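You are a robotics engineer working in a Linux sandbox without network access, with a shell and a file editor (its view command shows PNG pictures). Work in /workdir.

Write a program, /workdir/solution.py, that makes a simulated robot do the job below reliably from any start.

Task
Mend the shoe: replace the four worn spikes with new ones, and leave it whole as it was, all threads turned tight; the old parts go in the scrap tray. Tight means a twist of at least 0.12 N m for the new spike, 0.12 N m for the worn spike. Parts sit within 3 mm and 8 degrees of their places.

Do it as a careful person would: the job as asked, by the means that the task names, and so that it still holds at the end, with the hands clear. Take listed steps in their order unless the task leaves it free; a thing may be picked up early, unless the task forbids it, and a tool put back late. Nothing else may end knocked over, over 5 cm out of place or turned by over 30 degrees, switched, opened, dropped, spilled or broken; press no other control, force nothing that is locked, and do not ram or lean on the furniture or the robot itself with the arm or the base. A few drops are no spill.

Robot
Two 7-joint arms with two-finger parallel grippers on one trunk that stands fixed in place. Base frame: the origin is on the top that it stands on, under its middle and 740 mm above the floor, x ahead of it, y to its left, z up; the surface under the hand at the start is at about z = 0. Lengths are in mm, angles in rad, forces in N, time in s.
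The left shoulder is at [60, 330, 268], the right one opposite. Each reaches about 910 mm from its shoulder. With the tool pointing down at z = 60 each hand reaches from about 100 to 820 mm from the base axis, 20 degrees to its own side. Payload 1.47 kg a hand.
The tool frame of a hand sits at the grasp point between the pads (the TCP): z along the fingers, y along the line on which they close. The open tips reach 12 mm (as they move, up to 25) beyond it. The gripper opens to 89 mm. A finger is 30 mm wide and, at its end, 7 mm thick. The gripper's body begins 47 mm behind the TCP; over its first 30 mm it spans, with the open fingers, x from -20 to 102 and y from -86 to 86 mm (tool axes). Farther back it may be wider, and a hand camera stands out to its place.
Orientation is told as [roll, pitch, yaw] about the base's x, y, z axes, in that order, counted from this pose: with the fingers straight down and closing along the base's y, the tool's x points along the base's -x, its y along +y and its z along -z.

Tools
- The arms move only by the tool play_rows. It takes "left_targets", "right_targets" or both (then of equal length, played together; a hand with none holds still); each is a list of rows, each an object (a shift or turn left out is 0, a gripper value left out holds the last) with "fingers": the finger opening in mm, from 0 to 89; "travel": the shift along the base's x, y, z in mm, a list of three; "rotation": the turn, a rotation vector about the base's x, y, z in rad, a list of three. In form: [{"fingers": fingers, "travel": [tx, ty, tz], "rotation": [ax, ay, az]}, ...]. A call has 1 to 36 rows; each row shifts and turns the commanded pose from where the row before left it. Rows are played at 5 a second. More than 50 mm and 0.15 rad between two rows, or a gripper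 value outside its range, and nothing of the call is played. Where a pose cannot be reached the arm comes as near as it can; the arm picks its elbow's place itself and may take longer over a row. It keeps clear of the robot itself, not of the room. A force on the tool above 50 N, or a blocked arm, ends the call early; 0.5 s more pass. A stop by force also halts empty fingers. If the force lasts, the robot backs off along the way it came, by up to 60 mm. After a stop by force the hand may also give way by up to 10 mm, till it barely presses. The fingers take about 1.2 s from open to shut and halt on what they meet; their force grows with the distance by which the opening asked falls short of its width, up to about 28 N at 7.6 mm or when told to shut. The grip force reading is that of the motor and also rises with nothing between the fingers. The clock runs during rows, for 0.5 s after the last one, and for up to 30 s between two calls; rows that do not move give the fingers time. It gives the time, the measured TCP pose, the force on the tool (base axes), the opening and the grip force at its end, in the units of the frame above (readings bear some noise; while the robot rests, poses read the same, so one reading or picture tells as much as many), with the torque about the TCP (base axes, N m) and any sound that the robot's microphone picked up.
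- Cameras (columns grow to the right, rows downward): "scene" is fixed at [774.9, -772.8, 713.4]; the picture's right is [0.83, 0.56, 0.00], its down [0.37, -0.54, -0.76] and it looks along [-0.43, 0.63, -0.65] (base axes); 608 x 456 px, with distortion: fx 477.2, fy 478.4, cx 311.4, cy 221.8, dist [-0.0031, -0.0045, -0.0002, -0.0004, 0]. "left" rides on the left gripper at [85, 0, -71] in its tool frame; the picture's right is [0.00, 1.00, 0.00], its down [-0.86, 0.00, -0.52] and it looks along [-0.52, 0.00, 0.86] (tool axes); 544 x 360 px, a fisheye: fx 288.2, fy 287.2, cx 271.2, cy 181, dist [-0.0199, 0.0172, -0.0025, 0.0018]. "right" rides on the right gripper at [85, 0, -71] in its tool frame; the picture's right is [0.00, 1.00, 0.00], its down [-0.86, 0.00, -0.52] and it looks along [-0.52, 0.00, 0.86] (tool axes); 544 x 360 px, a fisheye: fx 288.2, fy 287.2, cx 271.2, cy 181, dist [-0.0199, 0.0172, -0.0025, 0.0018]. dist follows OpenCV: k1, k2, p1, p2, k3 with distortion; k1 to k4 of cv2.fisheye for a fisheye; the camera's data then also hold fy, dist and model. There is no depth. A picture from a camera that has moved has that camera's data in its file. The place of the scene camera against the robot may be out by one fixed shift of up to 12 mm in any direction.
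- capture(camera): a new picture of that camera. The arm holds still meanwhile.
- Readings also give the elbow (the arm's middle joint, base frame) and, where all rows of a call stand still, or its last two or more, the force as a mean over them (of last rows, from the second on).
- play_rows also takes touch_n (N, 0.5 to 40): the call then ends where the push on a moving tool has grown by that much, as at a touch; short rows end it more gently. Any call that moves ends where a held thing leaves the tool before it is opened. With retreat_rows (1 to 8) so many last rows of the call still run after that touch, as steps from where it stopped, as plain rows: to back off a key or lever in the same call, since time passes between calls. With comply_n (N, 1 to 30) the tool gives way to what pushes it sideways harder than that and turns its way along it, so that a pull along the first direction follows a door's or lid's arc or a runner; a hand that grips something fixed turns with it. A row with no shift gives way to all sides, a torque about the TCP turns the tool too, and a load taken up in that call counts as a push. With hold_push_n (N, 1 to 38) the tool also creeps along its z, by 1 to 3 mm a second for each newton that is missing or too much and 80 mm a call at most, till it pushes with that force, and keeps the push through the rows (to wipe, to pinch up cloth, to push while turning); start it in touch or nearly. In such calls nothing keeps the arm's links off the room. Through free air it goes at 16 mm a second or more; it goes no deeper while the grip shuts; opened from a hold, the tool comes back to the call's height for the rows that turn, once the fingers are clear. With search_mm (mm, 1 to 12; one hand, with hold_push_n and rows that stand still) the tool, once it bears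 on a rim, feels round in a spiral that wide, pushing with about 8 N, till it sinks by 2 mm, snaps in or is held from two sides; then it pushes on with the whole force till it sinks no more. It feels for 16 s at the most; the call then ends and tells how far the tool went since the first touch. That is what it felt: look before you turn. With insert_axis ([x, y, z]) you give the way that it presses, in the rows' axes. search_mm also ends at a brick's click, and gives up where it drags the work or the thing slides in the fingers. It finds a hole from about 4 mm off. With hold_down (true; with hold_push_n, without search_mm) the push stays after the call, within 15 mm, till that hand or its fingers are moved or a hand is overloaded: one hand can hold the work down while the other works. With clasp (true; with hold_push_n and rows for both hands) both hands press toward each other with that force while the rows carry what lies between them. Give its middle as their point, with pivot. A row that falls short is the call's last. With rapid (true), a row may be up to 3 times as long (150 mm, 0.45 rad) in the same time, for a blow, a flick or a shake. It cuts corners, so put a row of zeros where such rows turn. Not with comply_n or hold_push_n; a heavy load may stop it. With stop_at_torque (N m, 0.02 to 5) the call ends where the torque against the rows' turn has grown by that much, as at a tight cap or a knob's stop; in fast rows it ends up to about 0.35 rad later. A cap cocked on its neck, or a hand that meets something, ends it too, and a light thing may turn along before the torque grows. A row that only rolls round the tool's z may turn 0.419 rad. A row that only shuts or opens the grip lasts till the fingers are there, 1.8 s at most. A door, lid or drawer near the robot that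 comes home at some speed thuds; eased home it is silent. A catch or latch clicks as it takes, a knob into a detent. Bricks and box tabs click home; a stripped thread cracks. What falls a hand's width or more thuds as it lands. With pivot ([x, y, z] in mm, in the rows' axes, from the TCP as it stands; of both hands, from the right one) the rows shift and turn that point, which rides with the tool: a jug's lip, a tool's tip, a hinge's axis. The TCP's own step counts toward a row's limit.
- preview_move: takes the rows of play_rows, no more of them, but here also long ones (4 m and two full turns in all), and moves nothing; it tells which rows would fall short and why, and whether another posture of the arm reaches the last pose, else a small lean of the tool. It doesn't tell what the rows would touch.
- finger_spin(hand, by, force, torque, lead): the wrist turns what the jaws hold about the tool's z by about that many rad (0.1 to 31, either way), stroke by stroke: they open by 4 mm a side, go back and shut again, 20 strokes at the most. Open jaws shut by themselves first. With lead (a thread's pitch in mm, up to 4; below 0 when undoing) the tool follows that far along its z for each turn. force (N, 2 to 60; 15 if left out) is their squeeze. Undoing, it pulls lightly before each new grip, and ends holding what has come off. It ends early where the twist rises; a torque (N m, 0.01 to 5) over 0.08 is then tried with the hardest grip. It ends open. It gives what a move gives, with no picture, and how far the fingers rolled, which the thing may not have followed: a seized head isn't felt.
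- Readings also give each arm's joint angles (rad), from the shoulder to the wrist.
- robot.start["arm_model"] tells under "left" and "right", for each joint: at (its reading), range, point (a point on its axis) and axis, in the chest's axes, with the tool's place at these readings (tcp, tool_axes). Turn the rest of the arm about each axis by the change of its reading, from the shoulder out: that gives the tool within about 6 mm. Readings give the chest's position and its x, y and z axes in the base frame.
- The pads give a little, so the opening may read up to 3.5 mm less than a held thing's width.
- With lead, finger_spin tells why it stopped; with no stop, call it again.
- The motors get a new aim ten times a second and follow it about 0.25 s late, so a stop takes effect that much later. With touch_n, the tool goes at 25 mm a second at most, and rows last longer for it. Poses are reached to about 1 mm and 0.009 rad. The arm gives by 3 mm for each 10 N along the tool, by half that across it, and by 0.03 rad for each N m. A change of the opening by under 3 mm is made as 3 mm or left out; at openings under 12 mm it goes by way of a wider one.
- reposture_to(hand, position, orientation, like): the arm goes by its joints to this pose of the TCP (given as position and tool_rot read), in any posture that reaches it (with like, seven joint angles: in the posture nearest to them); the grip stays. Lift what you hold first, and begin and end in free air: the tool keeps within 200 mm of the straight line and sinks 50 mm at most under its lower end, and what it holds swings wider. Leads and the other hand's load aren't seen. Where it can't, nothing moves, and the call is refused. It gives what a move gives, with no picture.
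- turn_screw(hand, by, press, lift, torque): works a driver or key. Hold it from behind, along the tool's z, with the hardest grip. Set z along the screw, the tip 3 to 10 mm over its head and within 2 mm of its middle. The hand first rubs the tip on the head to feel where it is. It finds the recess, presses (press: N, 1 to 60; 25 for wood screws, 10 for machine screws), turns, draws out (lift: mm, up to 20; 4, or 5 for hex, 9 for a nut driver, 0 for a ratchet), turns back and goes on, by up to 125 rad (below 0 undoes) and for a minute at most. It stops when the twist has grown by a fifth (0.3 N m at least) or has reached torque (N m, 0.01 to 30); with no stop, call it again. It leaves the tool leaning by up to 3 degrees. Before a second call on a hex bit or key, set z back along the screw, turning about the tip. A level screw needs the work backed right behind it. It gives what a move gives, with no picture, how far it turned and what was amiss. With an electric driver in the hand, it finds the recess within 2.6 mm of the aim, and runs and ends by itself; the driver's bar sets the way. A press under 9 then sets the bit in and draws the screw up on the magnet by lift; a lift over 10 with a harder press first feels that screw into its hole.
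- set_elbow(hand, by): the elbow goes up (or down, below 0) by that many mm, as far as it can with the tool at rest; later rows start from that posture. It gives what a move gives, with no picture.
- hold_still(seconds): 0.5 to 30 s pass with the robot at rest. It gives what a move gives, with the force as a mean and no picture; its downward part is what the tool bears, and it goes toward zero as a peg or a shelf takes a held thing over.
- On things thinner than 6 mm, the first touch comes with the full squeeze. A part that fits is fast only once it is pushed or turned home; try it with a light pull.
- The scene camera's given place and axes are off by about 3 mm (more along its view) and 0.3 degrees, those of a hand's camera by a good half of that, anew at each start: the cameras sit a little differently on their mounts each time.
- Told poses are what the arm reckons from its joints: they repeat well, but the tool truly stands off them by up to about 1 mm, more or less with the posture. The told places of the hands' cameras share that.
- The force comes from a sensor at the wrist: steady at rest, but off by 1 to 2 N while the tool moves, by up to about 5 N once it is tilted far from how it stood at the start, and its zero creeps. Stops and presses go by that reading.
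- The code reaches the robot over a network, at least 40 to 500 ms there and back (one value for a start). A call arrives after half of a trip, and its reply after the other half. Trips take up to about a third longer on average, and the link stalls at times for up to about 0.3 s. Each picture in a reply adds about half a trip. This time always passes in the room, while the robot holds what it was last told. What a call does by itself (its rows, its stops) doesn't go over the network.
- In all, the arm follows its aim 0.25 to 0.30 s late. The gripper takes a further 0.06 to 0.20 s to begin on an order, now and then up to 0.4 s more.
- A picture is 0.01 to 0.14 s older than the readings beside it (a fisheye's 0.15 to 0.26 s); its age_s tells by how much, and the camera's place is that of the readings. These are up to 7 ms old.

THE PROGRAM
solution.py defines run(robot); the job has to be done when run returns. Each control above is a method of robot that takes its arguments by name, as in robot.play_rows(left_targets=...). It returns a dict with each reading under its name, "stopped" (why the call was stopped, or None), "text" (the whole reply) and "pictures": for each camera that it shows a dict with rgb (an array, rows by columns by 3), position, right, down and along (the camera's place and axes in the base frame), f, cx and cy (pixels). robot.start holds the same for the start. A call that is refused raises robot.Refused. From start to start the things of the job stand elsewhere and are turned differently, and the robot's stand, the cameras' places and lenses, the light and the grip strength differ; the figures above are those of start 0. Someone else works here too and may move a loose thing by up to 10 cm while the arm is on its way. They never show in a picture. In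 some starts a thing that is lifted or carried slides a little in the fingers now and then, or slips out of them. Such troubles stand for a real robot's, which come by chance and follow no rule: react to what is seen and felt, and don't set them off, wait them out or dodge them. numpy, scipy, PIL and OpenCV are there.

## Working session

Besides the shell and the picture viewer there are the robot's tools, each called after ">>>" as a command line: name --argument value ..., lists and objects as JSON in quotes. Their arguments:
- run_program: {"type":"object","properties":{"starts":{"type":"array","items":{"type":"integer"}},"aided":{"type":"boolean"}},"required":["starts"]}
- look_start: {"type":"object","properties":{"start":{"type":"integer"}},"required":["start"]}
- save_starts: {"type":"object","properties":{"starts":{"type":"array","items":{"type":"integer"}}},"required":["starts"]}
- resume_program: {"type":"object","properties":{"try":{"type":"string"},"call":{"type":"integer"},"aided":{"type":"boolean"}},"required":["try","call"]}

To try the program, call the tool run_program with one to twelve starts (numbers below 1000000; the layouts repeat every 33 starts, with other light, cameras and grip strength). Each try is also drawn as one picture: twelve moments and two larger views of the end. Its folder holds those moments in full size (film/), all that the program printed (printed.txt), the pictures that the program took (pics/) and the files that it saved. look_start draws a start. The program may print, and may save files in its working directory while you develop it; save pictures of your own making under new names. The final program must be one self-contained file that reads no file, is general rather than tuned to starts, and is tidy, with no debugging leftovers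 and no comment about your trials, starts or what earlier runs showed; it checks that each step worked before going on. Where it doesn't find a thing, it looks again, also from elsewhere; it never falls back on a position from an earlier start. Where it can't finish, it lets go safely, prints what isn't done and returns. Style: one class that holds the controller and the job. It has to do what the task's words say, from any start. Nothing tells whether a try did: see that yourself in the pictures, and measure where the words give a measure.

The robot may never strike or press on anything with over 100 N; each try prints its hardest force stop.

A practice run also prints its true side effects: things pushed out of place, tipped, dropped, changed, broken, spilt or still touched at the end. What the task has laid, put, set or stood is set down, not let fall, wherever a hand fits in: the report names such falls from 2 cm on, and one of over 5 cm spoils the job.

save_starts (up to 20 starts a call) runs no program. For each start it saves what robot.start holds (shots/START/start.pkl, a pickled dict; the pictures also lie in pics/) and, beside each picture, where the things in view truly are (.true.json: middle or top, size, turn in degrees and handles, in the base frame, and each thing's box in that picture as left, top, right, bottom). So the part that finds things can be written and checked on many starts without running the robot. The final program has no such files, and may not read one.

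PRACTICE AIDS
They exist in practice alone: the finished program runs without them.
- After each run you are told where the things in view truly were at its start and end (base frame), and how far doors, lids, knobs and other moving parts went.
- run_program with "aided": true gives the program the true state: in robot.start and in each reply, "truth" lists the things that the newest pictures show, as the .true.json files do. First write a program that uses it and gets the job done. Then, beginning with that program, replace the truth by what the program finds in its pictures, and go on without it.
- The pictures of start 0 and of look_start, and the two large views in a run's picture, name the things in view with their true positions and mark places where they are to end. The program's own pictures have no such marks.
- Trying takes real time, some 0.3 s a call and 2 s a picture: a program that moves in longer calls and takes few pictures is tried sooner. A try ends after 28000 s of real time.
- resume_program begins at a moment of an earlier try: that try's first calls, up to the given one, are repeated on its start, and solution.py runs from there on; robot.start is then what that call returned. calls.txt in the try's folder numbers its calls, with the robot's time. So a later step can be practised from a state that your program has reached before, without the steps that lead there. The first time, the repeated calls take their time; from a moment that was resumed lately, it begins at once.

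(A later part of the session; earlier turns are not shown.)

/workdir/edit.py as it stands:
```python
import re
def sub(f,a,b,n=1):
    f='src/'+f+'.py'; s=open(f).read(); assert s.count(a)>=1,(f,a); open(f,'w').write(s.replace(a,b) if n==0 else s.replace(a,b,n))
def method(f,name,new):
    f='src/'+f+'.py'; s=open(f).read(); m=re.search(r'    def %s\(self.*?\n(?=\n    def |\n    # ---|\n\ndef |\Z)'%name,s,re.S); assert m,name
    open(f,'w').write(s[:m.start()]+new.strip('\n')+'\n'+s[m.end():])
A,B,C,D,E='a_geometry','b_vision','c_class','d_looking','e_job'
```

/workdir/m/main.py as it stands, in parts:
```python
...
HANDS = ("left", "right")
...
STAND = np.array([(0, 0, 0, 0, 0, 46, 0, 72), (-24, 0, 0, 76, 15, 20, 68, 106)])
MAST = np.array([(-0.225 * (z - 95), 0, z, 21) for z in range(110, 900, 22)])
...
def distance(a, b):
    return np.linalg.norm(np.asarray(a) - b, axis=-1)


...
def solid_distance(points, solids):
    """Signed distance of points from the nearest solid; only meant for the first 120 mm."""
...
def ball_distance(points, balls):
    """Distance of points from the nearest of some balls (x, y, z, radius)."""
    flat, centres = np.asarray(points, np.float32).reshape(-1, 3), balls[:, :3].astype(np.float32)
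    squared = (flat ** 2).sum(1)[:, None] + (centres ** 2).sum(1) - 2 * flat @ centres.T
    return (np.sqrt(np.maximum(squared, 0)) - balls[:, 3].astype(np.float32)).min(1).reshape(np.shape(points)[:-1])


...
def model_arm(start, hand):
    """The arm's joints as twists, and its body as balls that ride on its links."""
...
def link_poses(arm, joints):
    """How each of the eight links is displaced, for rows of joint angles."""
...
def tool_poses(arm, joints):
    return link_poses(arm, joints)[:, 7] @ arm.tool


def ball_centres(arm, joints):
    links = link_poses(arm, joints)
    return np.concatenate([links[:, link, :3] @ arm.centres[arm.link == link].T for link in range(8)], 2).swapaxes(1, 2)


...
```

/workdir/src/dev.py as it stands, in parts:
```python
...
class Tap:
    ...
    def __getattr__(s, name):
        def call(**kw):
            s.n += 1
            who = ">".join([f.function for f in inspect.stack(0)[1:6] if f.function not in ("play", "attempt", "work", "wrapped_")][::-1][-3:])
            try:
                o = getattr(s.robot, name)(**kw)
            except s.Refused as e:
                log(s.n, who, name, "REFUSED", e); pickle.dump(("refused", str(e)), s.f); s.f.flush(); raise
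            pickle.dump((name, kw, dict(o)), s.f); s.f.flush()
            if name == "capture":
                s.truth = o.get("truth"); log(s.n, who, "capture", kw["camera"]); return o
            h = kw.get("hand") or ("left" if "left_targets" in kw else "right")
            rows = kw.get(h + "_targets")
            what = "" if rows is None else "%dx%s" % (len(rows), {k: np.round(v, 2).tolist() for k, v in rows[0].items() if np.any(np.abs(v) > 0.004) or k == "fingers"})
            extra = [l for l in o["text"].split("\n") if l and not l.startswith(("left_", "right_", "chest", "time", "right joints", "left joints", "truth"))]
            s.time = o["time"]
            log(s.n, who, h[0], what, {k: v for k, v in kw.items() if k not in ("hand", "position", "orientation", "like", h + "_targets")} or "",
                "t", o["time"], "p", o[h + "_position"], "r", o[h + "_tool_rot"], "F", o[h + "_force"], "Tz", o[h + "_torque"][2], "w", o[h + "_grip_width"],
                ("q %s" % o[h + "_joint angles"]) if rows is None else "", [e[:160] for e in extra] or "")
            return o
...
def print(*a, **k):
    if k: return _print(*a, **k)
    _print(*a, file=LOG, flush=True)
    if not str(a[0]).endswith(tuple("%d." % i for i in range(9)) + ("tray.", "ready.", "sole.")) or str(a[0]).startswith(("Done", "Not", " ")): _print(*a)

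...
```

```bash
cd /workdir && cat > t16.py <<'E'
import sys,pickle,glob
from main import *
np.set_printoptions(precision=2,suppress=True,linewidth=170)
def load(d):
    f=open(d+'/replies.pkl','rb'); out=[]
    while True:
        try: out.append(pickle.load(f))
        except EOFError: return out
for d in sys.argv[1:]:
    R=load(d); last=R[0]; E=[]
    for k,r in enumerate(R[1:],1):
        if r[0]=='refused': print(d,k,'refused',r[1]); continue
        if r[0]=='reposture_to':
            h=r[1]['hand']; q=np.array(r[2][h+'_joint angles']); e=np.abs(q-r[1]['like']).max(); E.append(e)
            if e>.12:
                arm=model_arm(R[0],h); T=tool_poses(arm,q[None])[0]
                print(d,k,h,'\n  from',np.array(last[h+'_joint angles']),'\n  like',np.array(r[1]['like']),'\n  got ',q,np.array(r[1]['position']),np.array(r[1]['orientation']),'dt %.1f'%(r[2]['time']-last['time']),r[2]['stopped'],[l for l in r[2]['text'].split('\n') if not l.startswith(('left_','right_','chest','time'))])
        if r[0]!='capture': last=r[2]
    print(d,np.percentile(E,[50,75,90,95]))
E
python t16.py runs/014_start{0,22,20,1}; grep -B3 -A1 REFUSED runs/014_start{20,1}/log.txt | cut -c1-280
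```

```text
runs/014_start0 6 right 
  from [-0.99 -0.56  0.47  2.07  0.24  1.58  2.56] 
  like [-1.62  0.01  0.61  1.65  0.12  1.46  2.53] 
  got  [-1.47  0.02  0.45  1.64  0.12  1.47  2.53] [ 340.56 -726.45  366.87] [ 0.09 -0.09 -0.42] dt 2.0 None []
runs/014_start0 [0.02 0.04 0.05 0.06]
runs/014_start22 3 left 
  from [ 1.1  -0.9   0.24  1.71 -0.26  1.99 -2.48] 
  like [ 1.03 -0.85  1.07  1.2   0.    2.2  -2.49] 
  got  [ 1.24 -0.5   1.38  1.19 -0.31  2.25 -2.14] [-238.5   224.68  548.34] [ 0.52 -0.57 -1.51] dt 2.1 None []
runs/014_start22 11 right 
  from [ 1.01 -0.5   0.57  1.19 -0.14  2.03 -2.57] 
  like [ 1.32 -0.87  1.07  1.4   0.    2.2  -2.4 ] 
  got  [ 1.48 -0.63  1.2   1.4  -0.15  2.22 -2.15] [-231.76 -282.18  502.29] [-0.56 -0.5   1.61] dt 2.4 None []
runs/014_start22 20 right 
  from [ 2.05 -0.19  0.68  1.43 -0.01  1.18 -2.26] 
  like [ 1.76 -0.94  0.19  1.5  -0.04  1.13 -2.36] 
  got  [ 2.44 -0.82  0.23  1.46 -0.77  1.33 -1.97] [ -66.52 -191.82  854.84] [ 1.37 -0.96  0.41] dt 1.7 None []
runs/014_start22 [0.06 0.25 0.43 0.58]
runs/014_start20 7 right 
  from [ 0.7   0.04  0.1   1.47 -0.01  1.63 -2.33] 
  like [ 1.02 -0.03 -0.59  1.37  0.    1.8  -2.33] 
  got  [ 0.5  -0.02 -0.07  1.37  0.01  1.8  -2.35] [ 457.9  -147.55  467.16] [ 0.01  0.01 -0.37] dt 2.6 None []
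runs/014_start20 15 right 
  from [ 0.47  0.24 -0.08  0.75  0.04  2.16 -2.36] 
  like [ 0.36 -0.04  0.16  1.    0.12  2.25 -2.37] 
  got  [ 0.52 -0.04  0.01  1.    0.11  2.25 -2.36] [ 336.06 -137.95  571.14] [ 0.01  0.11 -0.18] dt 2.3 None []
runs/014_start20 322 left 
  from [-0.64 -0.78  0.71  2.29  1.29  1.86  0.87] 
  like [ 0.43 -1.34  0.55  1.88  0.21  2.36 -0.26] 
  got  [ 1.09 -0.94  0.6   1.91  0.1   2.25  0.44] [-47.09 209.96 445.55] [-0.42 -0.    2.1 ] dt 2.7 None []
runs/014_start20 347 refused it found no way there; nothing moved
runs/014_start20 415 left 
  from [ 0.56 -1.19  1.59  2.22  1.27  1.33  2.05] 
  like [ 0.67 -1.46  1.06  2.08  0.82  1.36  1.92] 
  got  [ 0.77 -1.29  1.12  2.09  0.65  1.24  2.04] [-214.93  -28.57  333.4 ] [ 0.69  0.14 -2.78] dt 7.6 None []
runs/014_start20 416 left 
  from [ 0.77 -1.29  1.12  2.09  0.65  1.24  2.04] 
  like [ 0.79 -1.72  0.52  1.93  0.37  1.39  1.79] 
  got  [ 1.38 -1.23  0.84  1.93 -0.36  1.38  2.39] [-183.98  162.92  599.78] [ 1.4   0.2  -2.63] dt 2.0 None []
runs/014_start20 [0.02 0.04 0.07 0.16]
runs/014_start1 3 left 
  from [ 1.3  -0.46  0.39  1.23 -0.06  2.03 -2.25] 
  like [ 1.77 -0.79  1.01  1.34  0.    2.2  -2.23] 
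  got  [ 1.95 -0.58  1.11  1.33 -0.15  2.22 -2.01] [-223.47  393.07  532.03] [ 0.37 -0.55 -1.84] dt 1.8 None []
runs/014_start1 10 right 
  from [-1.03 -0.54  0.44  2.13  0.22  1.5   2.48] 
  like [-1.6  -0.02  0.58  1.69  0.11  1.46  2.48] 
  got  [-1.47 -0.02  0.46  1.68  0.1   1.46  2.49] [ 334.82 -718.71  362.45] [ 0.07 -0.07 -0.36] dt 2.7 None []
runs/014_start1 58 refused it found no way there; nothing moved
runs/014_start1 352 refused it found no way there; nothing moved
runs/014_start1 405 left 
  from [-0.07 -0.18  0.3   1.45  0.94  1.43  0.17] 
  like [-0.84 -0.85  0.44  1.54  1.46  1.7   0.17] 
  got  [-0.3  -0.68  0.43  1.57  1.04  1.34  0.27] [317.75  -2.18 719.74] [ 0.98  0.57 -2.96] dt 1.4 None []
runs/014_start1 [0.03 0.05 0.08 0.11]
runs/014_start20/log.txt-346 look_at>look>capture capture left
runs/014_start20/log.txt-   shoe [226.46 166.74] -134.87 nnnnnnnw 99 tray (array([502.79, 445.17]), -134) block [ 77.9  163.34] new [[-249.0, 11.0, 7.0]] worn [] scr 4
runs/014_start20/log.txt-   locate 1 [-246.76   12.45    7.  ] tilt 88 misfit 0.125 floor 0.0 truth [-246.0, 13.0, 13.0] tilt 90 err [-0.76 -0.55 -6.  ]
runs/014_start20/log.txt:347 go>travel>swing reposture_to REFUSED it found no way there; nothing moved
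runs/014_start20/log.txt-  That failed: it found no way there; nothing moved.
--
runs/014_start1/log.txt-   shoe [ 398.9  -268.54] -44.97 wnnnwwnw 44 tray (array([174.54, -64.02]), 3) block [ 488.74 -367.04] new [[261.0, -282.0, 7.0], [461.0, -453.0, 7.0], [556.0, -418.0, 7.0], [435.0, -143.0, 7.0]] worn [] scr 1
runs/014_start1/log.txt-   locate 1 [ 261.18 -282.16    7.02] tilt 0 misfit 0.065 floor 0.0 truth [262.0, -281.0, 7.0] tilt 0 err [-0.82 -1.16  0.02]
runs/014_start1/log.txt-57 go>travel>swing l   t 104.1 p [216.6, -254.1, 158.1] r [-0.11, -0.103, 1.609] F [-0.2, 0.4, -0.2] Tz 0.0 w 36.0 q [1.243, 0.59, 0.152, 1.421, -0.223, 1.23, -0.08] 
runs/014_start1/log.txt:58 go>travel>swing reposture_to REFUSED it found no way there; nothing moved
runs/014_start1/log.txt-  That failed: it found no way there; nothing moved.
--
runs/014_start1/log.txt-   locate 1 [ 261.89 -282.63    7.04] tilt 1 misfit 0.051 floor 0.0 truth [262.0, -281.0, 7.0] tilt 0 err [-0.11 -1.63  0.04]
runs/014_start1/log.txt-350 park>travel>swing r   t 589.1 p [366.9, -523.3, 163.8] r [0.335, -0.593, 1.255] F [-0.3, -0.1, 1.3] Tz -0.03 w 36.0 q [-2.039, 0.937, 1.531, 2.042, -0.377, 1.536, 1.574] 
runs/014_start1/log.txt-351 park>travel>swing r   t 591.0 p [38.9, -930.7, 338.2] r [-0.099, -0.305, -0.017] F [0.6, -0.8, -0.5] Tz 0.03 w 36.0 q [-2.182, 0.445, 0.637, 1.276, 0.047, 1.4, 1.562] 
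runs/014_start1/log.txt:352 go>travel>swing reposture_to REFUSED it found no way there; nothing moved
runs/014_start1/log.txt-  That failed: it found no way there; nothing moved.
```

```bash
cd /workdir && python - <<'X'
from edit import *
sub('dev','pickle.dump(("refused", str(e)), s.f)','pickle.dump(("refused", str(e), kw), s.f)')
X
cat > t17.py <<'E'
exec(open('t16.py').read().split('for d in')[0])
rows=[]
for d in sys.argv[1:]:
    R=load(d); last=R[0]; arms={h:model_arm(R[0],h) for h in HANDS}
    for k,r in enumerate(R[1:],1):
        if r[0]=='reposture_to' or r[0]=='refused' and len(r)>2:
            kw=r[1] if r[0]!='refused' else r[2]
            h=kw['hand']; o=HANDS[h=='left']; like=np.array(kw['like']); q0=np.array(last[h+'_joint angles']); arm=arms[h]
            q=np.array(r[2][h+'_joint angles']) if r[0]!='refused' else like+9; e=np.abs(q-like).max()
            C=ball_centres(arm,np.linspace(q0,like,20)); m=arm.link>=2; a,b=arm.pairs
            ob=np.c_[ball_centres(arms[o],np.array([last[o+'_joint angles']]))[0],arms[o].radius]
            D=[(ball_distance(C,B)-arm.radius)[:,m].min(1) for B in(MAST,ob)]+[(distance(C[:,a],C[:,b])-arm.radius[a]-arm.radius[b]).min(1),(solid_distance(C,STAND)-arm.radius)[:,m].min(1)]
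            dt=(r[2]['time']-last['time']-np.abs(q-q0).max()/.85) if r[0]!='refused' else 0
            rows.append((e,d[-12:],k,h[0],'dt %.1f'%dt,'end',np.array([x[-1] for x in D]).round(),'path',np.array([x.min() for x in D]).round(),like,q-like))
        if r[0] not in('capture','refused'): last=r[2]
rows.sort(key=lambda r:-r[0])
for r in rows[:26]: print('%.2f'%r[0],*r[1:])
for i in range(4):
    print('closest OK',i,[(int(r[8][i]),round(r[0],2),r[4]) for r in sorted(rows,key=lambda r:r[8][i])[:10]])
E
python t17.py runs/014_start{0,22,20,1}
```

```text
0.73 /014_start20 416 l dt 0.8 end [126. 430. 118.  68.] path [ 54. 254. 112.  68.] [ 0.79 -1.72  0.52  1.93  0.37  1.39  1.79] [ 0.59  0.5   0.31 -0.   -0.73 -0.    0.6 ]
0.72 /014_start22 20 r dt 0.8 end [168. 399. 143.  68.] path [ 74. 233. 143.  68.] [ 1.76 -0.94  0.19  1.5  -0.04  1.13 -2.36] [ 0.68  0.12  0.05 -0.05 -0.72  0.21  0.4 ]
0.70 /014_start20 322 l dt 0.7 end [ 90. 335.  99.  68.] path [ 38. 172.  99.  68.] [ 0.43 -1.34  0.55  1.88  0.21  2.36 -0.26] [ 0.66  0.4   0.05  0.03 -0.1  -0.11  0.7 ]
0.54 s/014_start1 405 l dt 0.8 end [ 97. 446. 175.  68.] path [ 97. 446. 175.  68.] [-0.84 -0.85  0.44  1.54  1.46  1.7   0.17] [ 0.54  0.17 -0.01  0.03 -0.42 -0.36  0.1 ]
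0.52 /014_start20 7 r dt 2.4 end [220. 512. 143.  68.] path [204. 381. 143.  68.] [ 1.02 -0.03 -0.59  1.37  0.    1.8  -2.33] [-0.52  0.    0.51  0.    0.01 -0.   -0.01]
0.36 /014_start22 3 l dt 0.8 end [213. 419.  97.  68.] path [106. 295.  97.  68.] [ 1.03 -0.85  1.07  1.2   0.    2.2  -2.49] [ 0.21  0.36  0.31 -0.01 -0.31  0.05  0.36]
0.25 /014_start22 11 r dt 1.7 end [239. 389. 103.  68.] path [ 35. 238. 103.  68.] [ 1.32 -0.87  1.07  1.4   0.    2.2  -2.4 ] [ 0.16  0.24  0.13 -0.   -0.15  0.02  0.25]
0.22 s/014_start1 3 l dt 0.9 end [272. 503. 115.  68.] path [ 37. 221. 115.  68.] [ 1.77 -0.79  1.01  1.34  0.    2.2  -2.23] [ 0.18  0.21  0.1  -0.01 -0.15  0.02  0.22]
0.17 /014_start20 415 l dt 6.9 end [ 57. 256. 114.  68.] path [ 57. 252. 111.  57.] [ 0.67 -1.46  1.06  2.08  0.82  1.36  1.92] [ 0.09  0.17  0.06  0.02 -0.17 -0.12  0.12]
0.16 s/014_start0 6 r dt 1.3 end [281. 560. 106.  68.] path [173. 434. 106.  68.] [-1.62  0.01  0.61  1.65  0.12  1.46  2.53] [ 0.15  0.01 -0.16 -0.01  0.    0.01 -0.  ]
0.16 /014_start20 15 r dt 2.0 end [197. 482. 100.  68.] path [197. 481. 100.  68.] [ 0.36 -0.04  0.16  1.    0.12  2.25 -2.37] [ 0.16  0.   -0.15 -0.   -0.01 -0.    0.01]
0.12 s/014_start1 10 r dt 2.1 end [278. 557. 106.  68.] path [181. 475. 106.  68.] [-1.6  -0.02  0.58  1.69  0.11  1.46  2.48] [ 0.12  0.   -0.12 -0.   -0.01  0.    0.01]
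0.11 /014_start20 3 l dt 0.8 end [272. 300. 106.  68.] path [212. 264. 106.  68.] [-1.64 -0.08 -0.25  1.8   0.13  1.4   2.53] [ 0.11  0.   -0.11 -0.   -0.01  0.    0.01]
0.11 s/014_start1 12 r dt 9.8 end [299. 594. 106.  68.] path [299. 593. 106.  68.] [-2.47  0.47  1.12  1.31 -0.    1.36  2.45] [ 0.06 -0.04 -0.11 -0.    0.07  0.01 -0.04]
0.10 s/014_start1 19 l dt 1.2 end [184. 118. 166.  68.] path [184. 103. 106.  68.] [ 1.23  0.17  0.07  1.72 -0.32  1.19 -1.73] [-0.09  0.    0.1  -0.   -0.02  0.01  0.02]
0.10 /014_start20 232 l dt 0.7 end [229. 422. 117.  68.] path [202. 402. 115.  68.] [-0.61  0.17  0.27  2.36  0.53  0.45  1.82] [ 0.1  -0.   -0.1  -0.    0.03  0.01 -0.03]
0.09 s/014_start0 7 r dt 0.7 end [314. 599. 106.  68.] path [282. 552. 106.  68.] [-2.25  0.57  0.75  1.23 -0.    1.34  2.5 ] [ 0.05 -0.02 -0.09  0.    0.06  0.   -0.04]
0.09 s/014_start1 11 r dt 0.8 end [313. 596. 106.  68.] path [278. 548. 106.  68.] [-2.16  0.49  0.73  1.24 -0.    1.41  2.48] [ 0.05 -0.03 -0.09  0.01  0.05 -0.   -0.03]
0.08 s/014_start1 351 r dt 0.8 end [308. 602. 125.  68.] path [308. 590. 125.  68.] [-2.23  0.47  0.72  1.28 -0.    1.4   1.59] [ 0.05 -0.02 -0.08  0.    0.05 -0.   -0.03]
0.08 s/014_start1 46 l dt 0.7 end [ 64. 115. 185.  24.] path [ 64.  47. 185.  24.] [ 1.39  0.15  0.13  2.29 -0.42  0.92 -0.8 ] [-0.08  0.    0.08  0.   -0.01  0.    0.  ]
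0.08 s/014_start1 179 r dt 0.8 end [295. 554. 108.  68.] path [295. 554. 107.  68.] [-1.52  0.19  1.22  2.4  -0.28  0.69  2.27] [ 0.08 -0.03 -0.08  0.    0.05 -0.   -0.04]
0.08 s/014_start1 368 l dt 1.8 end [197. 116. 185.  68.] path [130.  39. 185.  68.] [ 1.31  0.1  -0.08  1.79 -0.13  1.04 -0.55] [-0.07  0.    0.08 -0.   -0.01  0.    0.01]
0.07 /014_start20 18 l dt 0.8 end [294. 483. 106.  68.] path [294. 483. 106.  68.] [-1.51  0.24 -0.67  1.61  0.05  1.3   2.42] [ 0.07  0.01 -0.07  0.    0.02 -0.   -0.01]
0.07 s/014_start1 178 r dt 0.8 end [305. 585. 107.  68.] path [300. 585. 106.  68.] [-1.96  0.31  1.11  1.85 -0.1   1.03  2.33] [ 0.06 -0.03 -0.07 -0.    0.04 -0.   -0.02]
0.07 /014_start22 19 r dt 10.9 end [152. 249. 147.  68.] path [130. 249. 147.  68.] [ 2.12 -0.17  0.63  1.42 -0.04  1.18 -2.25] [-0.07 -0.01  0.05  0.    0.03 -0.   -0.01]
0.07 s/014_start0 8 r dt 8.0 end [324. 595. 110.  68.] path [315. 595. 106.  68.] [-2.1   0.63  1.57  1.79 -0.17  1.37  2.1 ] [-0.01 -0.07 -0.03  0.01  0.07 -0.01 -0.05]
closest OK 0 [(30, np.float64(0.01), 'dt 0.9'), (33, np.float64(0.05), 'dt 1.6'), (35, np.float64(0.25), 'dt 1.7'), (37, np.float64(0.22), 'dt 0.9'), (38, np.float64(0.7), 'dt 0.7'), (42, np.float64(0.03), 'dt 1.0'), (45, np.float64(0.04), 'dt 15.3'), (47, np.float64(0.01), 'dt 1.5'), (48, np.float64(0.04), 'dt 2.3'), (48, np.float64(0.02), 'dt 1.6')]
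closest OK 1 [(38, np.float64(0.06), 'dt 1.5'), (39, np.float64(0.08), 'dt 1.8'), (39, np.float64(0.03), 'dt 1.0'), (40, np.float64(0.03), 'dt 1.6'), (42, np.float64(0.03), 'dt 2.2'), (44, np.float64(0.02), 'dt 1.9'), (46, np.float64(0.02), 'dt 0.7'), (46, np.float64(0.0), 'dt 0.7'), (47, np.float64(0.08), 'dt 0.7'), (64, np.float64(0.02), 'dt 0.7')]
closest OK 2 [(38, np.float64(0.02), 'dt 2.2'), (38, np.float64(0.02), 'dt 0.8'), (50, np.float64(0.01), 'dt 1.2'), (54, np.float64(0.03), 'dt 1.8'), (61, np.float64(0.04), 'dt 2.0'), (65, np.float64(0.05), 'dt 1.0'), (66, np.float64(0.02), 'dt 1.5'), (70, np.float64(0.02), 'dt 2.3'), (80, np.float64(0.02), 'dt 1.5'), (84, np.float64(0.03), 'dt 1.5')]
closest OK 3 [(24, np.float64(0.08), 'dt 0.7'), (24, np.float64(0.05), 'dt 1.7'), (33, np.float64(0.05), 'dt 1.0'), (34, np.float64(0.02), 'dt 1.5'), (39, np.float64(0.02), 'dt 0.7'), (39, np.float64(0.01), 'dt 1.7'), (40, np.float64(0.01), 'dt 0.7'), (41, np.float64(0.03), 'dt 1.6'), (41, np.float64(0.02), 'dt 0.8'), (41, np.float64(0.02), 'dt 1.6')]
```

View /workdir/runs/014_start20/film.png

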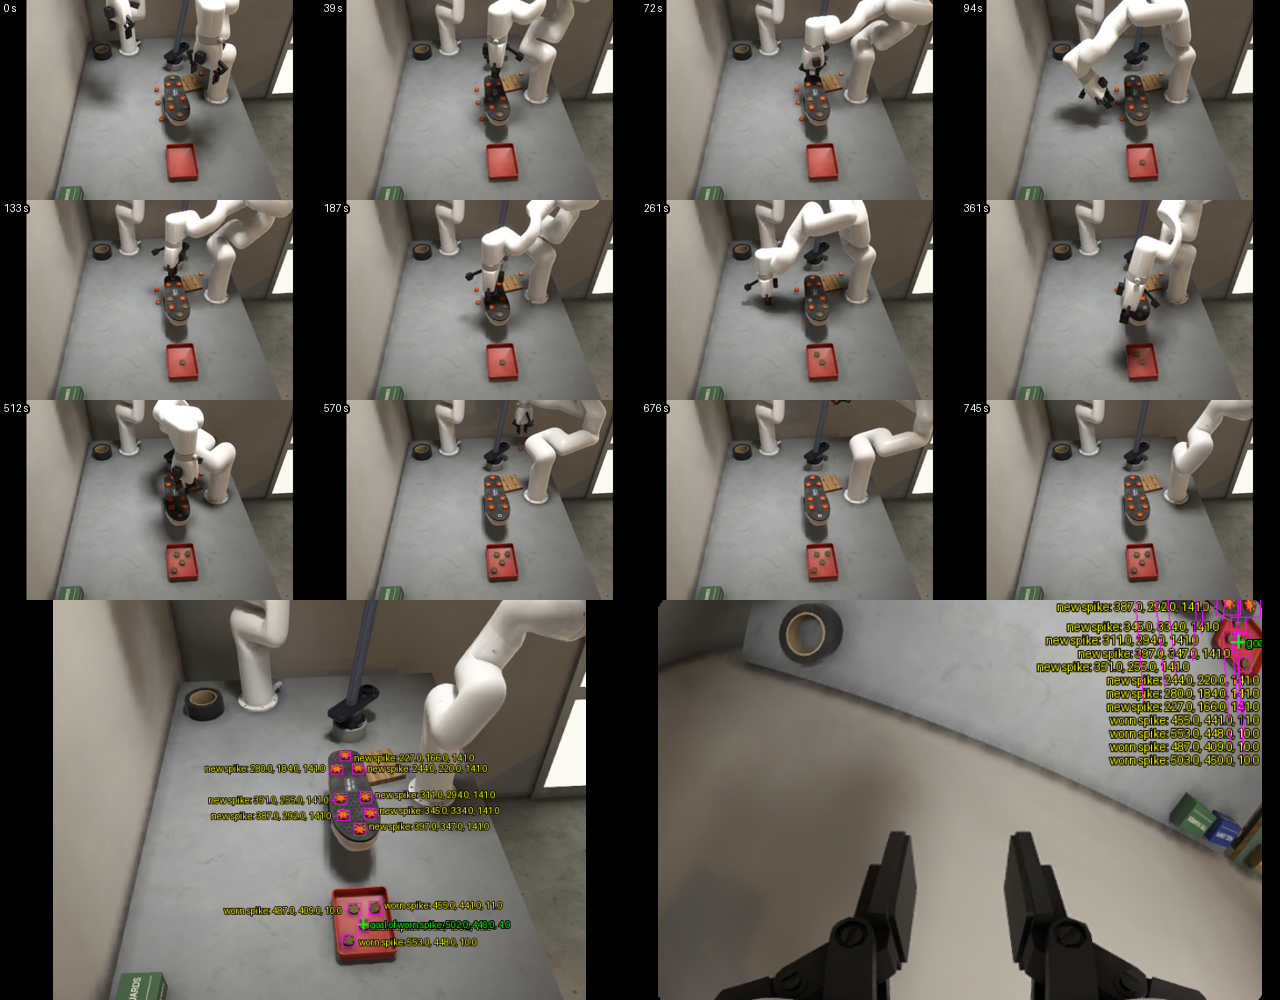

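```bash
cd /workdir && cat > t18.py <<'E'
exec(open('t16.py').read().split('for d in')[0])
def null(arm,q):
    L=link_poses(arm,q[None]); T=(L[:,7]@arm.tool)[0]; ax=np.einsum('jab,jb->ja',L[0,:7,:3,:3],arm.axes); pt=np.einsum('jab,jb->ja',L[0,:7,:3,:3],arm.points)+L[0,:7,:3,3]
    J=np.c_[np.cross(ax,T[:3,3]-pt),200*ax].T; return np.linalg.svd(J)[2][-1],pt
D=[]
for d in sys.argv[1:]:
    R=load(d); last=R[0]; arms={h:model_arm(R[0],h) for h in HANDS}
    for k,r in enumerate(R[1:],1):
        if r[0]=='reposture_to':
            kw=r[1]; h=kw['hand']; like=np.array(kw['like']); arm=arms[h]; q=np.array(r[2][h+'_joint angles'])
            n,pt=null(arm,like); n2,pt2=null(arm,like+1e-3*n); de=(pt2[3]-pt[3])/1e-3
            if de[2]<0: n,de=-n,-de
            C=ball_centres(arm,np.array([q,like]))
            D.append(Record(h=h,like=like,q=q,n=n,de=de,e=pt[3]-arm.shoulder,d=n@(q-like),q0=np.array(last[h+'_joint angles']),move=distance(C[0],C[1]).max(),w=pt[5]-arm.shoulder,name=d[-8:]+' %d'%k,home=arm.at))
        if r[0] not in('capture','refused'): last=r[2]
y=np.array([x.d for x in D]); ok=np.abs(y)<.3; print(len(D),'rms',y[ok].std(),'moves',np.percentile([x.move for x in D],[50,75,90,95,98,100]))
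def fit(name,f):
    X=np.array([f(x) for x in D]); c=np.linalg.lstsq(X[ok],y[ok],rcond=None)[0]; print(name,'%.4f'%(X@c-y)[ok].std(),c); return X@c
fit('elbow',lambda x:x.de/100)
fit('rest',lambda x:np.r_[x.n,x.n*x.like])
fit('present',lambda x:[x.n@(x.q0-x.like)])
p=fit('both',lambda x:np.r_[x.de*(1,1 if x.h=='left' else -1,1)/100,x.n,x.n*x.like])
for x,pp in sorted(zip(D,p),key=lambda x:-x[0].move)[:40]: print(x.name,x.h[0],'%.2f %.2f move %.0f'%(x.d,pp,x.move),'de',x.de.round(),'e',x.e.round(),'w',x.w.round(),x.like)
pickle.dump(D,open('D.pkl','wb'))
E
python t18.py runs/013_start0 runs/014_start{0,22,20,1}
```

```text
244 rms 0.05721616264953404 moves [  3.59   8.23  12.51  17.26  79.98 208.4 ]
elbow 0.0563 [0.01 0.   0.02]
rest 0.0387 [ 0.03 -0.01  0.02 -0.29  0.04  0.18  0.03 -0.06 -0.06 -0.03  0.11 -0.13 -0.06 -0.04]
present 0.0524 [0.08]
both 0.0381 [-0.   -0.01  0.06  0.01 -0.01  0.   -0.57  0.04  0.27  0.06 -0.07  0.05 -0.03  0.15 -0.16 -0.1  -0.04]
_start20 416 l 1.21 -0.05 move 208 de [ 89. 106.  76.] e [-228.  191.    0.] w [-350.   67.  305.] [ 0.79 -1.72  0.52  1.93  0.37  1.39  1.79]
_start20 322 l 1.05 0.03 move 197 de [ 84. 133.  90.] e [-261.   89.  111.] w [-247. -117.  395.] [ 0.43 -1.34  0.55  1.88  0.21  2.36 -0.26]
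_start22 20 r 1.08 -0.01 move 148 de [113.  35.  18.] e [  30. -204.  214.] w [ -53. -105.  541.] [ 1.76 -0.94  0.19  1.5  -0.04  1.13 -2.36]
_start22 3 l 0.70 0.06 move 109 de [ 88. -31.  83.] e [-144.  152.  212.] w [-392.   69.  446.] [ 1.03 -0.85  1.07  1.2   0.    2.2  -2.49]
4_start1 405 l 0.79 0.10 move 107 de [-62. 104.  40.] e [-110. -154.  230.] w [  90. -148.  519.] [-0.84 -0.85  0.44  1.54  1.46  1.7   0.17]
_start22 11 r 0.43 0.08 move 76 de [90. 64. 99.] e [ -97. -189.  209.] w [-373. -119.  414.] [ 1.32 -0.87  1.07  1.4   0.    2.2  -2.4 ]
4_start1 3 l 0.40 0.05 move 67 de [ 58. -98.  85.] e [ -7. 193. 226.] w [-271.  237.  454.] [ 1.77 -0.79  1.01  1.34  0.    2.2  -2.23]
_start20 415 l 0.31 -0.02 move 54 de [ 67.  58. 146.] e [-254.  144.   59.] w [-346. -158.  213.] [ 0.67 -1.46  1.06  2.08  0.82  1.36  1.92]
_start20 7 r 0.73 0.05 move 39 de [-2.  5.  0.] e [ 44.  16. 294.] w [331. 148. 446.] [ 1.02 -0.03 -0.59  1.37  0.    1.8  -2.33]
3_start0 3 l -0.14 -0.14 move 23 de [139.  -8.  17.] e [ -39. -167.  244.] w [-61.   6. 549.] [-1.39 -0.79 -0.16  1.51  0.22  2.14 -2.73]
4_start0 8 r 0.11 0.10 move 19 de [ 61. 107.  89.] e [ -42. -174.  238.] w [ 260. -353.  240.] [-2.1   0.63  1.57  1.79 -0.17  1.37  2.1 ]
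_start20 353 l 0.09 0.04 move 18 de [ 72.  -7. 167.] e [-248.  120.  112.] w [-308. -226.  118.] [ 0.64 -1.21  1.38  2.22  1.17  1.5  -0.03]
_start20 387 l 0.10 0.05 move 17 de [ 96. -45. 141.] e [-221.   89.  179.] w [-297. -248.  113.] [ 0.6  -0.93  1.5   2.21  1.    1.26 -2.06]
4_start0 353 r 0.09 0.00 move 17 de [111.  54.  93.] e [ -82. -194.  211.] w [-326.  -89.  440.] [ 1.36 -0.89  0.89  1.49 -0.01  2.08  0.42]
_start20 373 l 0.09 0.04 move 17 de [ 73. -45. 159.] e [-238.  110.  141.] w [-304. -227.   69.] [ 0.64 -1.07  1.55  2.28  1.17  1.27 -1.32]
_start20 370 l 0.07 0.01 move 15 de [ 61. -52. 182.] e [-211.  173.  120.] w [-264. -165.   42.] [ 0.88 -1.16  1.5   2.54  1.59  0.89  1.92]
4_start0 139 r 0.10 0.08 move 15 de [-37.  19. 139.] e [ 251. -134.   86.] w [490. 122. 107.] [-0.68  1.28  1.61  1.71 -1.1   1.87 -2.6 ]
4_start1 8 l 0.09 0.04 move 15 de [  22. -112.   69.] e [  7. 157. 253.] w [-252.  242.  475.] [ 1.92 -0.61  1.11  1.27  0.    2.2  -2.01]
4_start1 12 r 0.15 0.12 move 14 de [74. 13. 34.] e [ -91. -133.  250.] w [ -69. -474.  334.] [-2.47  0.47  1.12  1.31 -0.    1.36  2.45]
4_start0 149 r 0.10 0.08 move 13 de [-63.  52.  93.] e [254.  42. 149.] w [403. 349.  68.] [-0.02  0.96  1.13  1.59 -0.63  1.51  0.71]
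_start20 326 l 0.07 0.06 move 13 de [107. -17. 171.] e [-120.  254.  100.] w [-191.  -90.  101.] [ 1.3  -1.31  1.1   2.82  0.74  1.47 -1.53]
_start20 351 l 0.07 0.03 move 13 de [ 44.  22. 168.] e [-277.   89.   61.] w [-323. -255.  112.] [ 0.49 -1.4   1.35  2.12  1.31  1.66  2.53]
4_start0 62 r 0.07 0.05 move 13 de [ 40.  58. 156.] e [-104. -252.  120.] w [ 233. -324.   52.] [-2.16  1.14  1.54  2.21 -0.89  1.15 -1.08]
4_start1 279 r 0.08 0.08 move 13 de [-22.  93. 108.] e [ 137. -186.  188.] w [447. -40. 112.] [-1.16  0.85  1.43  1.96 -0.62  1.01  0.71]
_start20 316 l 0.06 0.07 move 13 de [-136.   18.  143.] e [  53. -280.   85.] w [269. -58. 251.] [-1.62 -1.4   0.85  2.33  0.91  1.93  2.14]
4_start1 256 r 0.08 0.08 move 12 de [  6. 119.  85.] e [  86. -168.  230.] w [ 412. -112.  112.] [-1.37  0.63  1.34  2.05 -0.72  1.06  0.32]
_start20 15 r 0.22 -0.00 move 12 de [ 3. -5.  0.] e [ 35.  22. 295.] w [240. 141. 554.] [ 0.36 -0.04  0.16  1.    0.12  2.25 -2.37]
3_start0 2 l 0.08 0.06 move 12 de [-19. 126.  11.] e [-146.  -44.  256.] w [ 50. -39. 547.] [-0.25 -0.71  0.13  1.52 -0.02  1.84 -2.49]
4_start0 6 r 0.22 0.10 move 12 de [1. 1. 0.] e [ 28. -47. 293.] w [ 212. -342.  342.] [-1.62  0.01  0.61  1.65  0.12  1.46  2.53]
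4_start0 63 r 0.07 0.06 move 11 de [ 29.  92. 138.] e [ -36. -242.  170.] w [ 308. -280.  112.] [-1.94  0.96  1.58  2.1  -1.02  1.28 -0.97]
_start20 321 l 0.07 0.06 move 11 de [-20. 145.  79.] e [-120. -143.  232.] w [ 227. -126.  283.] [-0.68 -0.8   0.73  2.28  1.31  1.89  0.86]
4_start0 9 r -0.07 -0.07 move 11 de [-80. 110.  57.] e [ -38. -156.  250.] w [253.  40. 265.] [-2.01  0.7   2.49  2.34 -0.41  1.41  1.73]
4_start0 7 r 0.13 0.12 move 11 de [65. -1. 26.] e [ -93. -171.  225.] w [-116. -519.  266.] [-2.25  0.57  0.75  1.23 -0.    1.34  2.5 ]
4_start1 11 r 0.12 0.12 move 11 de [62.  5. 20.] e [ -67. -163.  240.] w [ -60. -509.  298.] [-2.16  0.49  0.73  1.24 -0.    1.41  2.48]
4_start0 56 r 0.06 0.05 move 10 de [ 27.  -9. 158.] e [-204. -216.   22.] w [ 114. -346.  -51.] [-2.5   1.46  1.39  2.35 -0.89  0.79 -1.06]
_start20 371 l 0.06 0.02 move 10 de [ 80. -26. 156.] e [-239.  107.  141.] w [-320. -233.  117.] [ 0.62 -1.09  1.45  2.17  1.11  1.4   1.08]
4_start1 258 r 0.08 0.09 move 10 de [ 15. 102.  53.] e [ 116. -139.  236.] w [ 423. -106.   68.] [-1.13  0.55  1.03  2.05 -0.61  0.88  1.04]
_start20 363 l 0.05 0.02 move 10 de [ 44. -18. 186.] e [-243.  156.   73.] w [-291. -192.   51.] [ 0.75 -1.34  1.48  2.41  1.62  1.11  2.37]
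3_start0 8 r 0.06 0.04 move 10 de [ -46. -139.   97.] e [-93. 182. 216.] w [247. 112. 265.] [-0.91 -0.87  0.82  2.3   0.6   1.53  1.77]
_start20 389 l -0.05 0.03 move 10 de [ 89. -42. 148.] e [-223.  108.  165.] w [-312. -228.  113.] [ 0.66 -0.99  1.47  2.21  1.04  1.31  0.59]
```

```bash
cd /workdir; ls; wc -l src/*; cat mock2.txt | tail -60; ps aux | grep mock | head
```

```text
D.pkl
base.py
build.sh
cam.py
e1.py
e2.py
e3.py
e4.py
e5.py
e6.py
e7.py
e8.py
edit.py
kin.py
m
main.py
mock.py
mock1.txt
mock2.txt
mockall.sh
overlay.py
pics
replay.py
runs
shape.py
sheet.py
shots
solution.py
src
start0
t1.py
t10.py
t11.py
t12.py
t13.py
t14.py
t15.py
t16.py
t17.py
t18.py
t2.py
t3.py
t4.py
t5.py
t6.py
t7.py
t8.py
t9.py
truth.py
v
  250 src/a_geometry.py
  256 src/b_vision.py
  324 src/c_class.py
  247 src/d_looking.py
   69 src/dev.py
  354 src/e_job.py
 1500 total
       That failed: no hand can get there.
       That failed: no hand can get there.
       That failed: no hand can get there.
       That failed: no hand can get there.
       That failed: no hand can get there.
       That failed: no hand can get there.
       That failed: no hand can get there.
       That failed: no hand can get there.
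       That failed: no hand can get there.
       That failed: no hand can get there.
       That failed: no hand can get there.
       That failed: no hand can get there.
     Not done: socket 8 is empty.
8 OK  sim 636s calls 332 pics 40 minclear 8.5 falls [] cpu 40s
       That failed: the spike isn't where it was seen.
9 OK  sim 585s calls 314 pics 38 minclear 6.6 falls [] cpu 31s
       That failed: the spike isn't where it was seen.
       That failed: the spike isn't where it was seen.
10 OK  sim 638s calls 340 pics 37 minclear 5.6 falls [] cpu 43s
11 OK  sim 665s calls 350 pics 44 minclear 10.6 falls [] cpu 40s
       That failed: the spike isn't where it was seen.
       That failed: the spike isn't where it was seen.
12 OK  sim 589s calls 313 pics 37 minclear 12.8 falls [] cpu 28s
       That failed: the spike isn't where it was seen.
13 BAD sim 615s calls 315 pics 83 minclear 11.6 falls [] cpu 37s
       That failed: no hand can get there.
       That failed: the spike isn't where it was seen.
       That failed: no hand can get there.
       That failed: no hand can get there.
       That failed: no hand can get there.
       That failed: no hand can get there.
       That failed: no hand can get there.
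       That failed: no hand can get there.
       That failed: no hand can get there.
       That failed: no hand can get there.
       That failed: no hand can get there.
       That failed: no hand can get there.
       That failed: no hand can get there.
       That failed: no hand can get there.
       That failed: no hand can get there.
       That failed: no hand can get there.
       That failed: no hand can get there.
     Not done: socket 8 is empty.
14 OK  sim 596s calls 315 pics 39 minclear 7.9 falls [] cpu 27s
       That failed: the spike isn't where it was seen.
       That failed: the spike isn't where it was seen.
15 OK  sim 719s calls 383 pics 50 minclear 8.2 falls [] cpu 35s
       That failed: the spike isn't where it was seen.
       That failed: the spike isn't where it was seen.
16 OK  sim 583s calls 315 pics 38 minclear 13.5 falls [] cpu 25s
       That failed: the spike isn't where it was seen.
       That failed: the spike isn't where it was seen.
17 OK  sim 592s calls 317 pics 42 minclear 12.9 falls [] cpu 28s
       That failed: the spike isn't where it was seen.
       That failed: the spike isn't where it was seen.
       That failed: the spike isn't where it was seen.
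18 OK  sim 623s calls 331 pics 40 minclear 13.9 falls [] cpu 27s
       That failed: the spike isn't where it was seen.
19 OK  sim 636s calls 337 pics 40 minclear 8.9 falls [] cpu 31s
       That failed: the spike isn't where it was seen.
agent     3792  0.0  0.0   4320  2696 ?        S    02:43   0:00 grep mock
```

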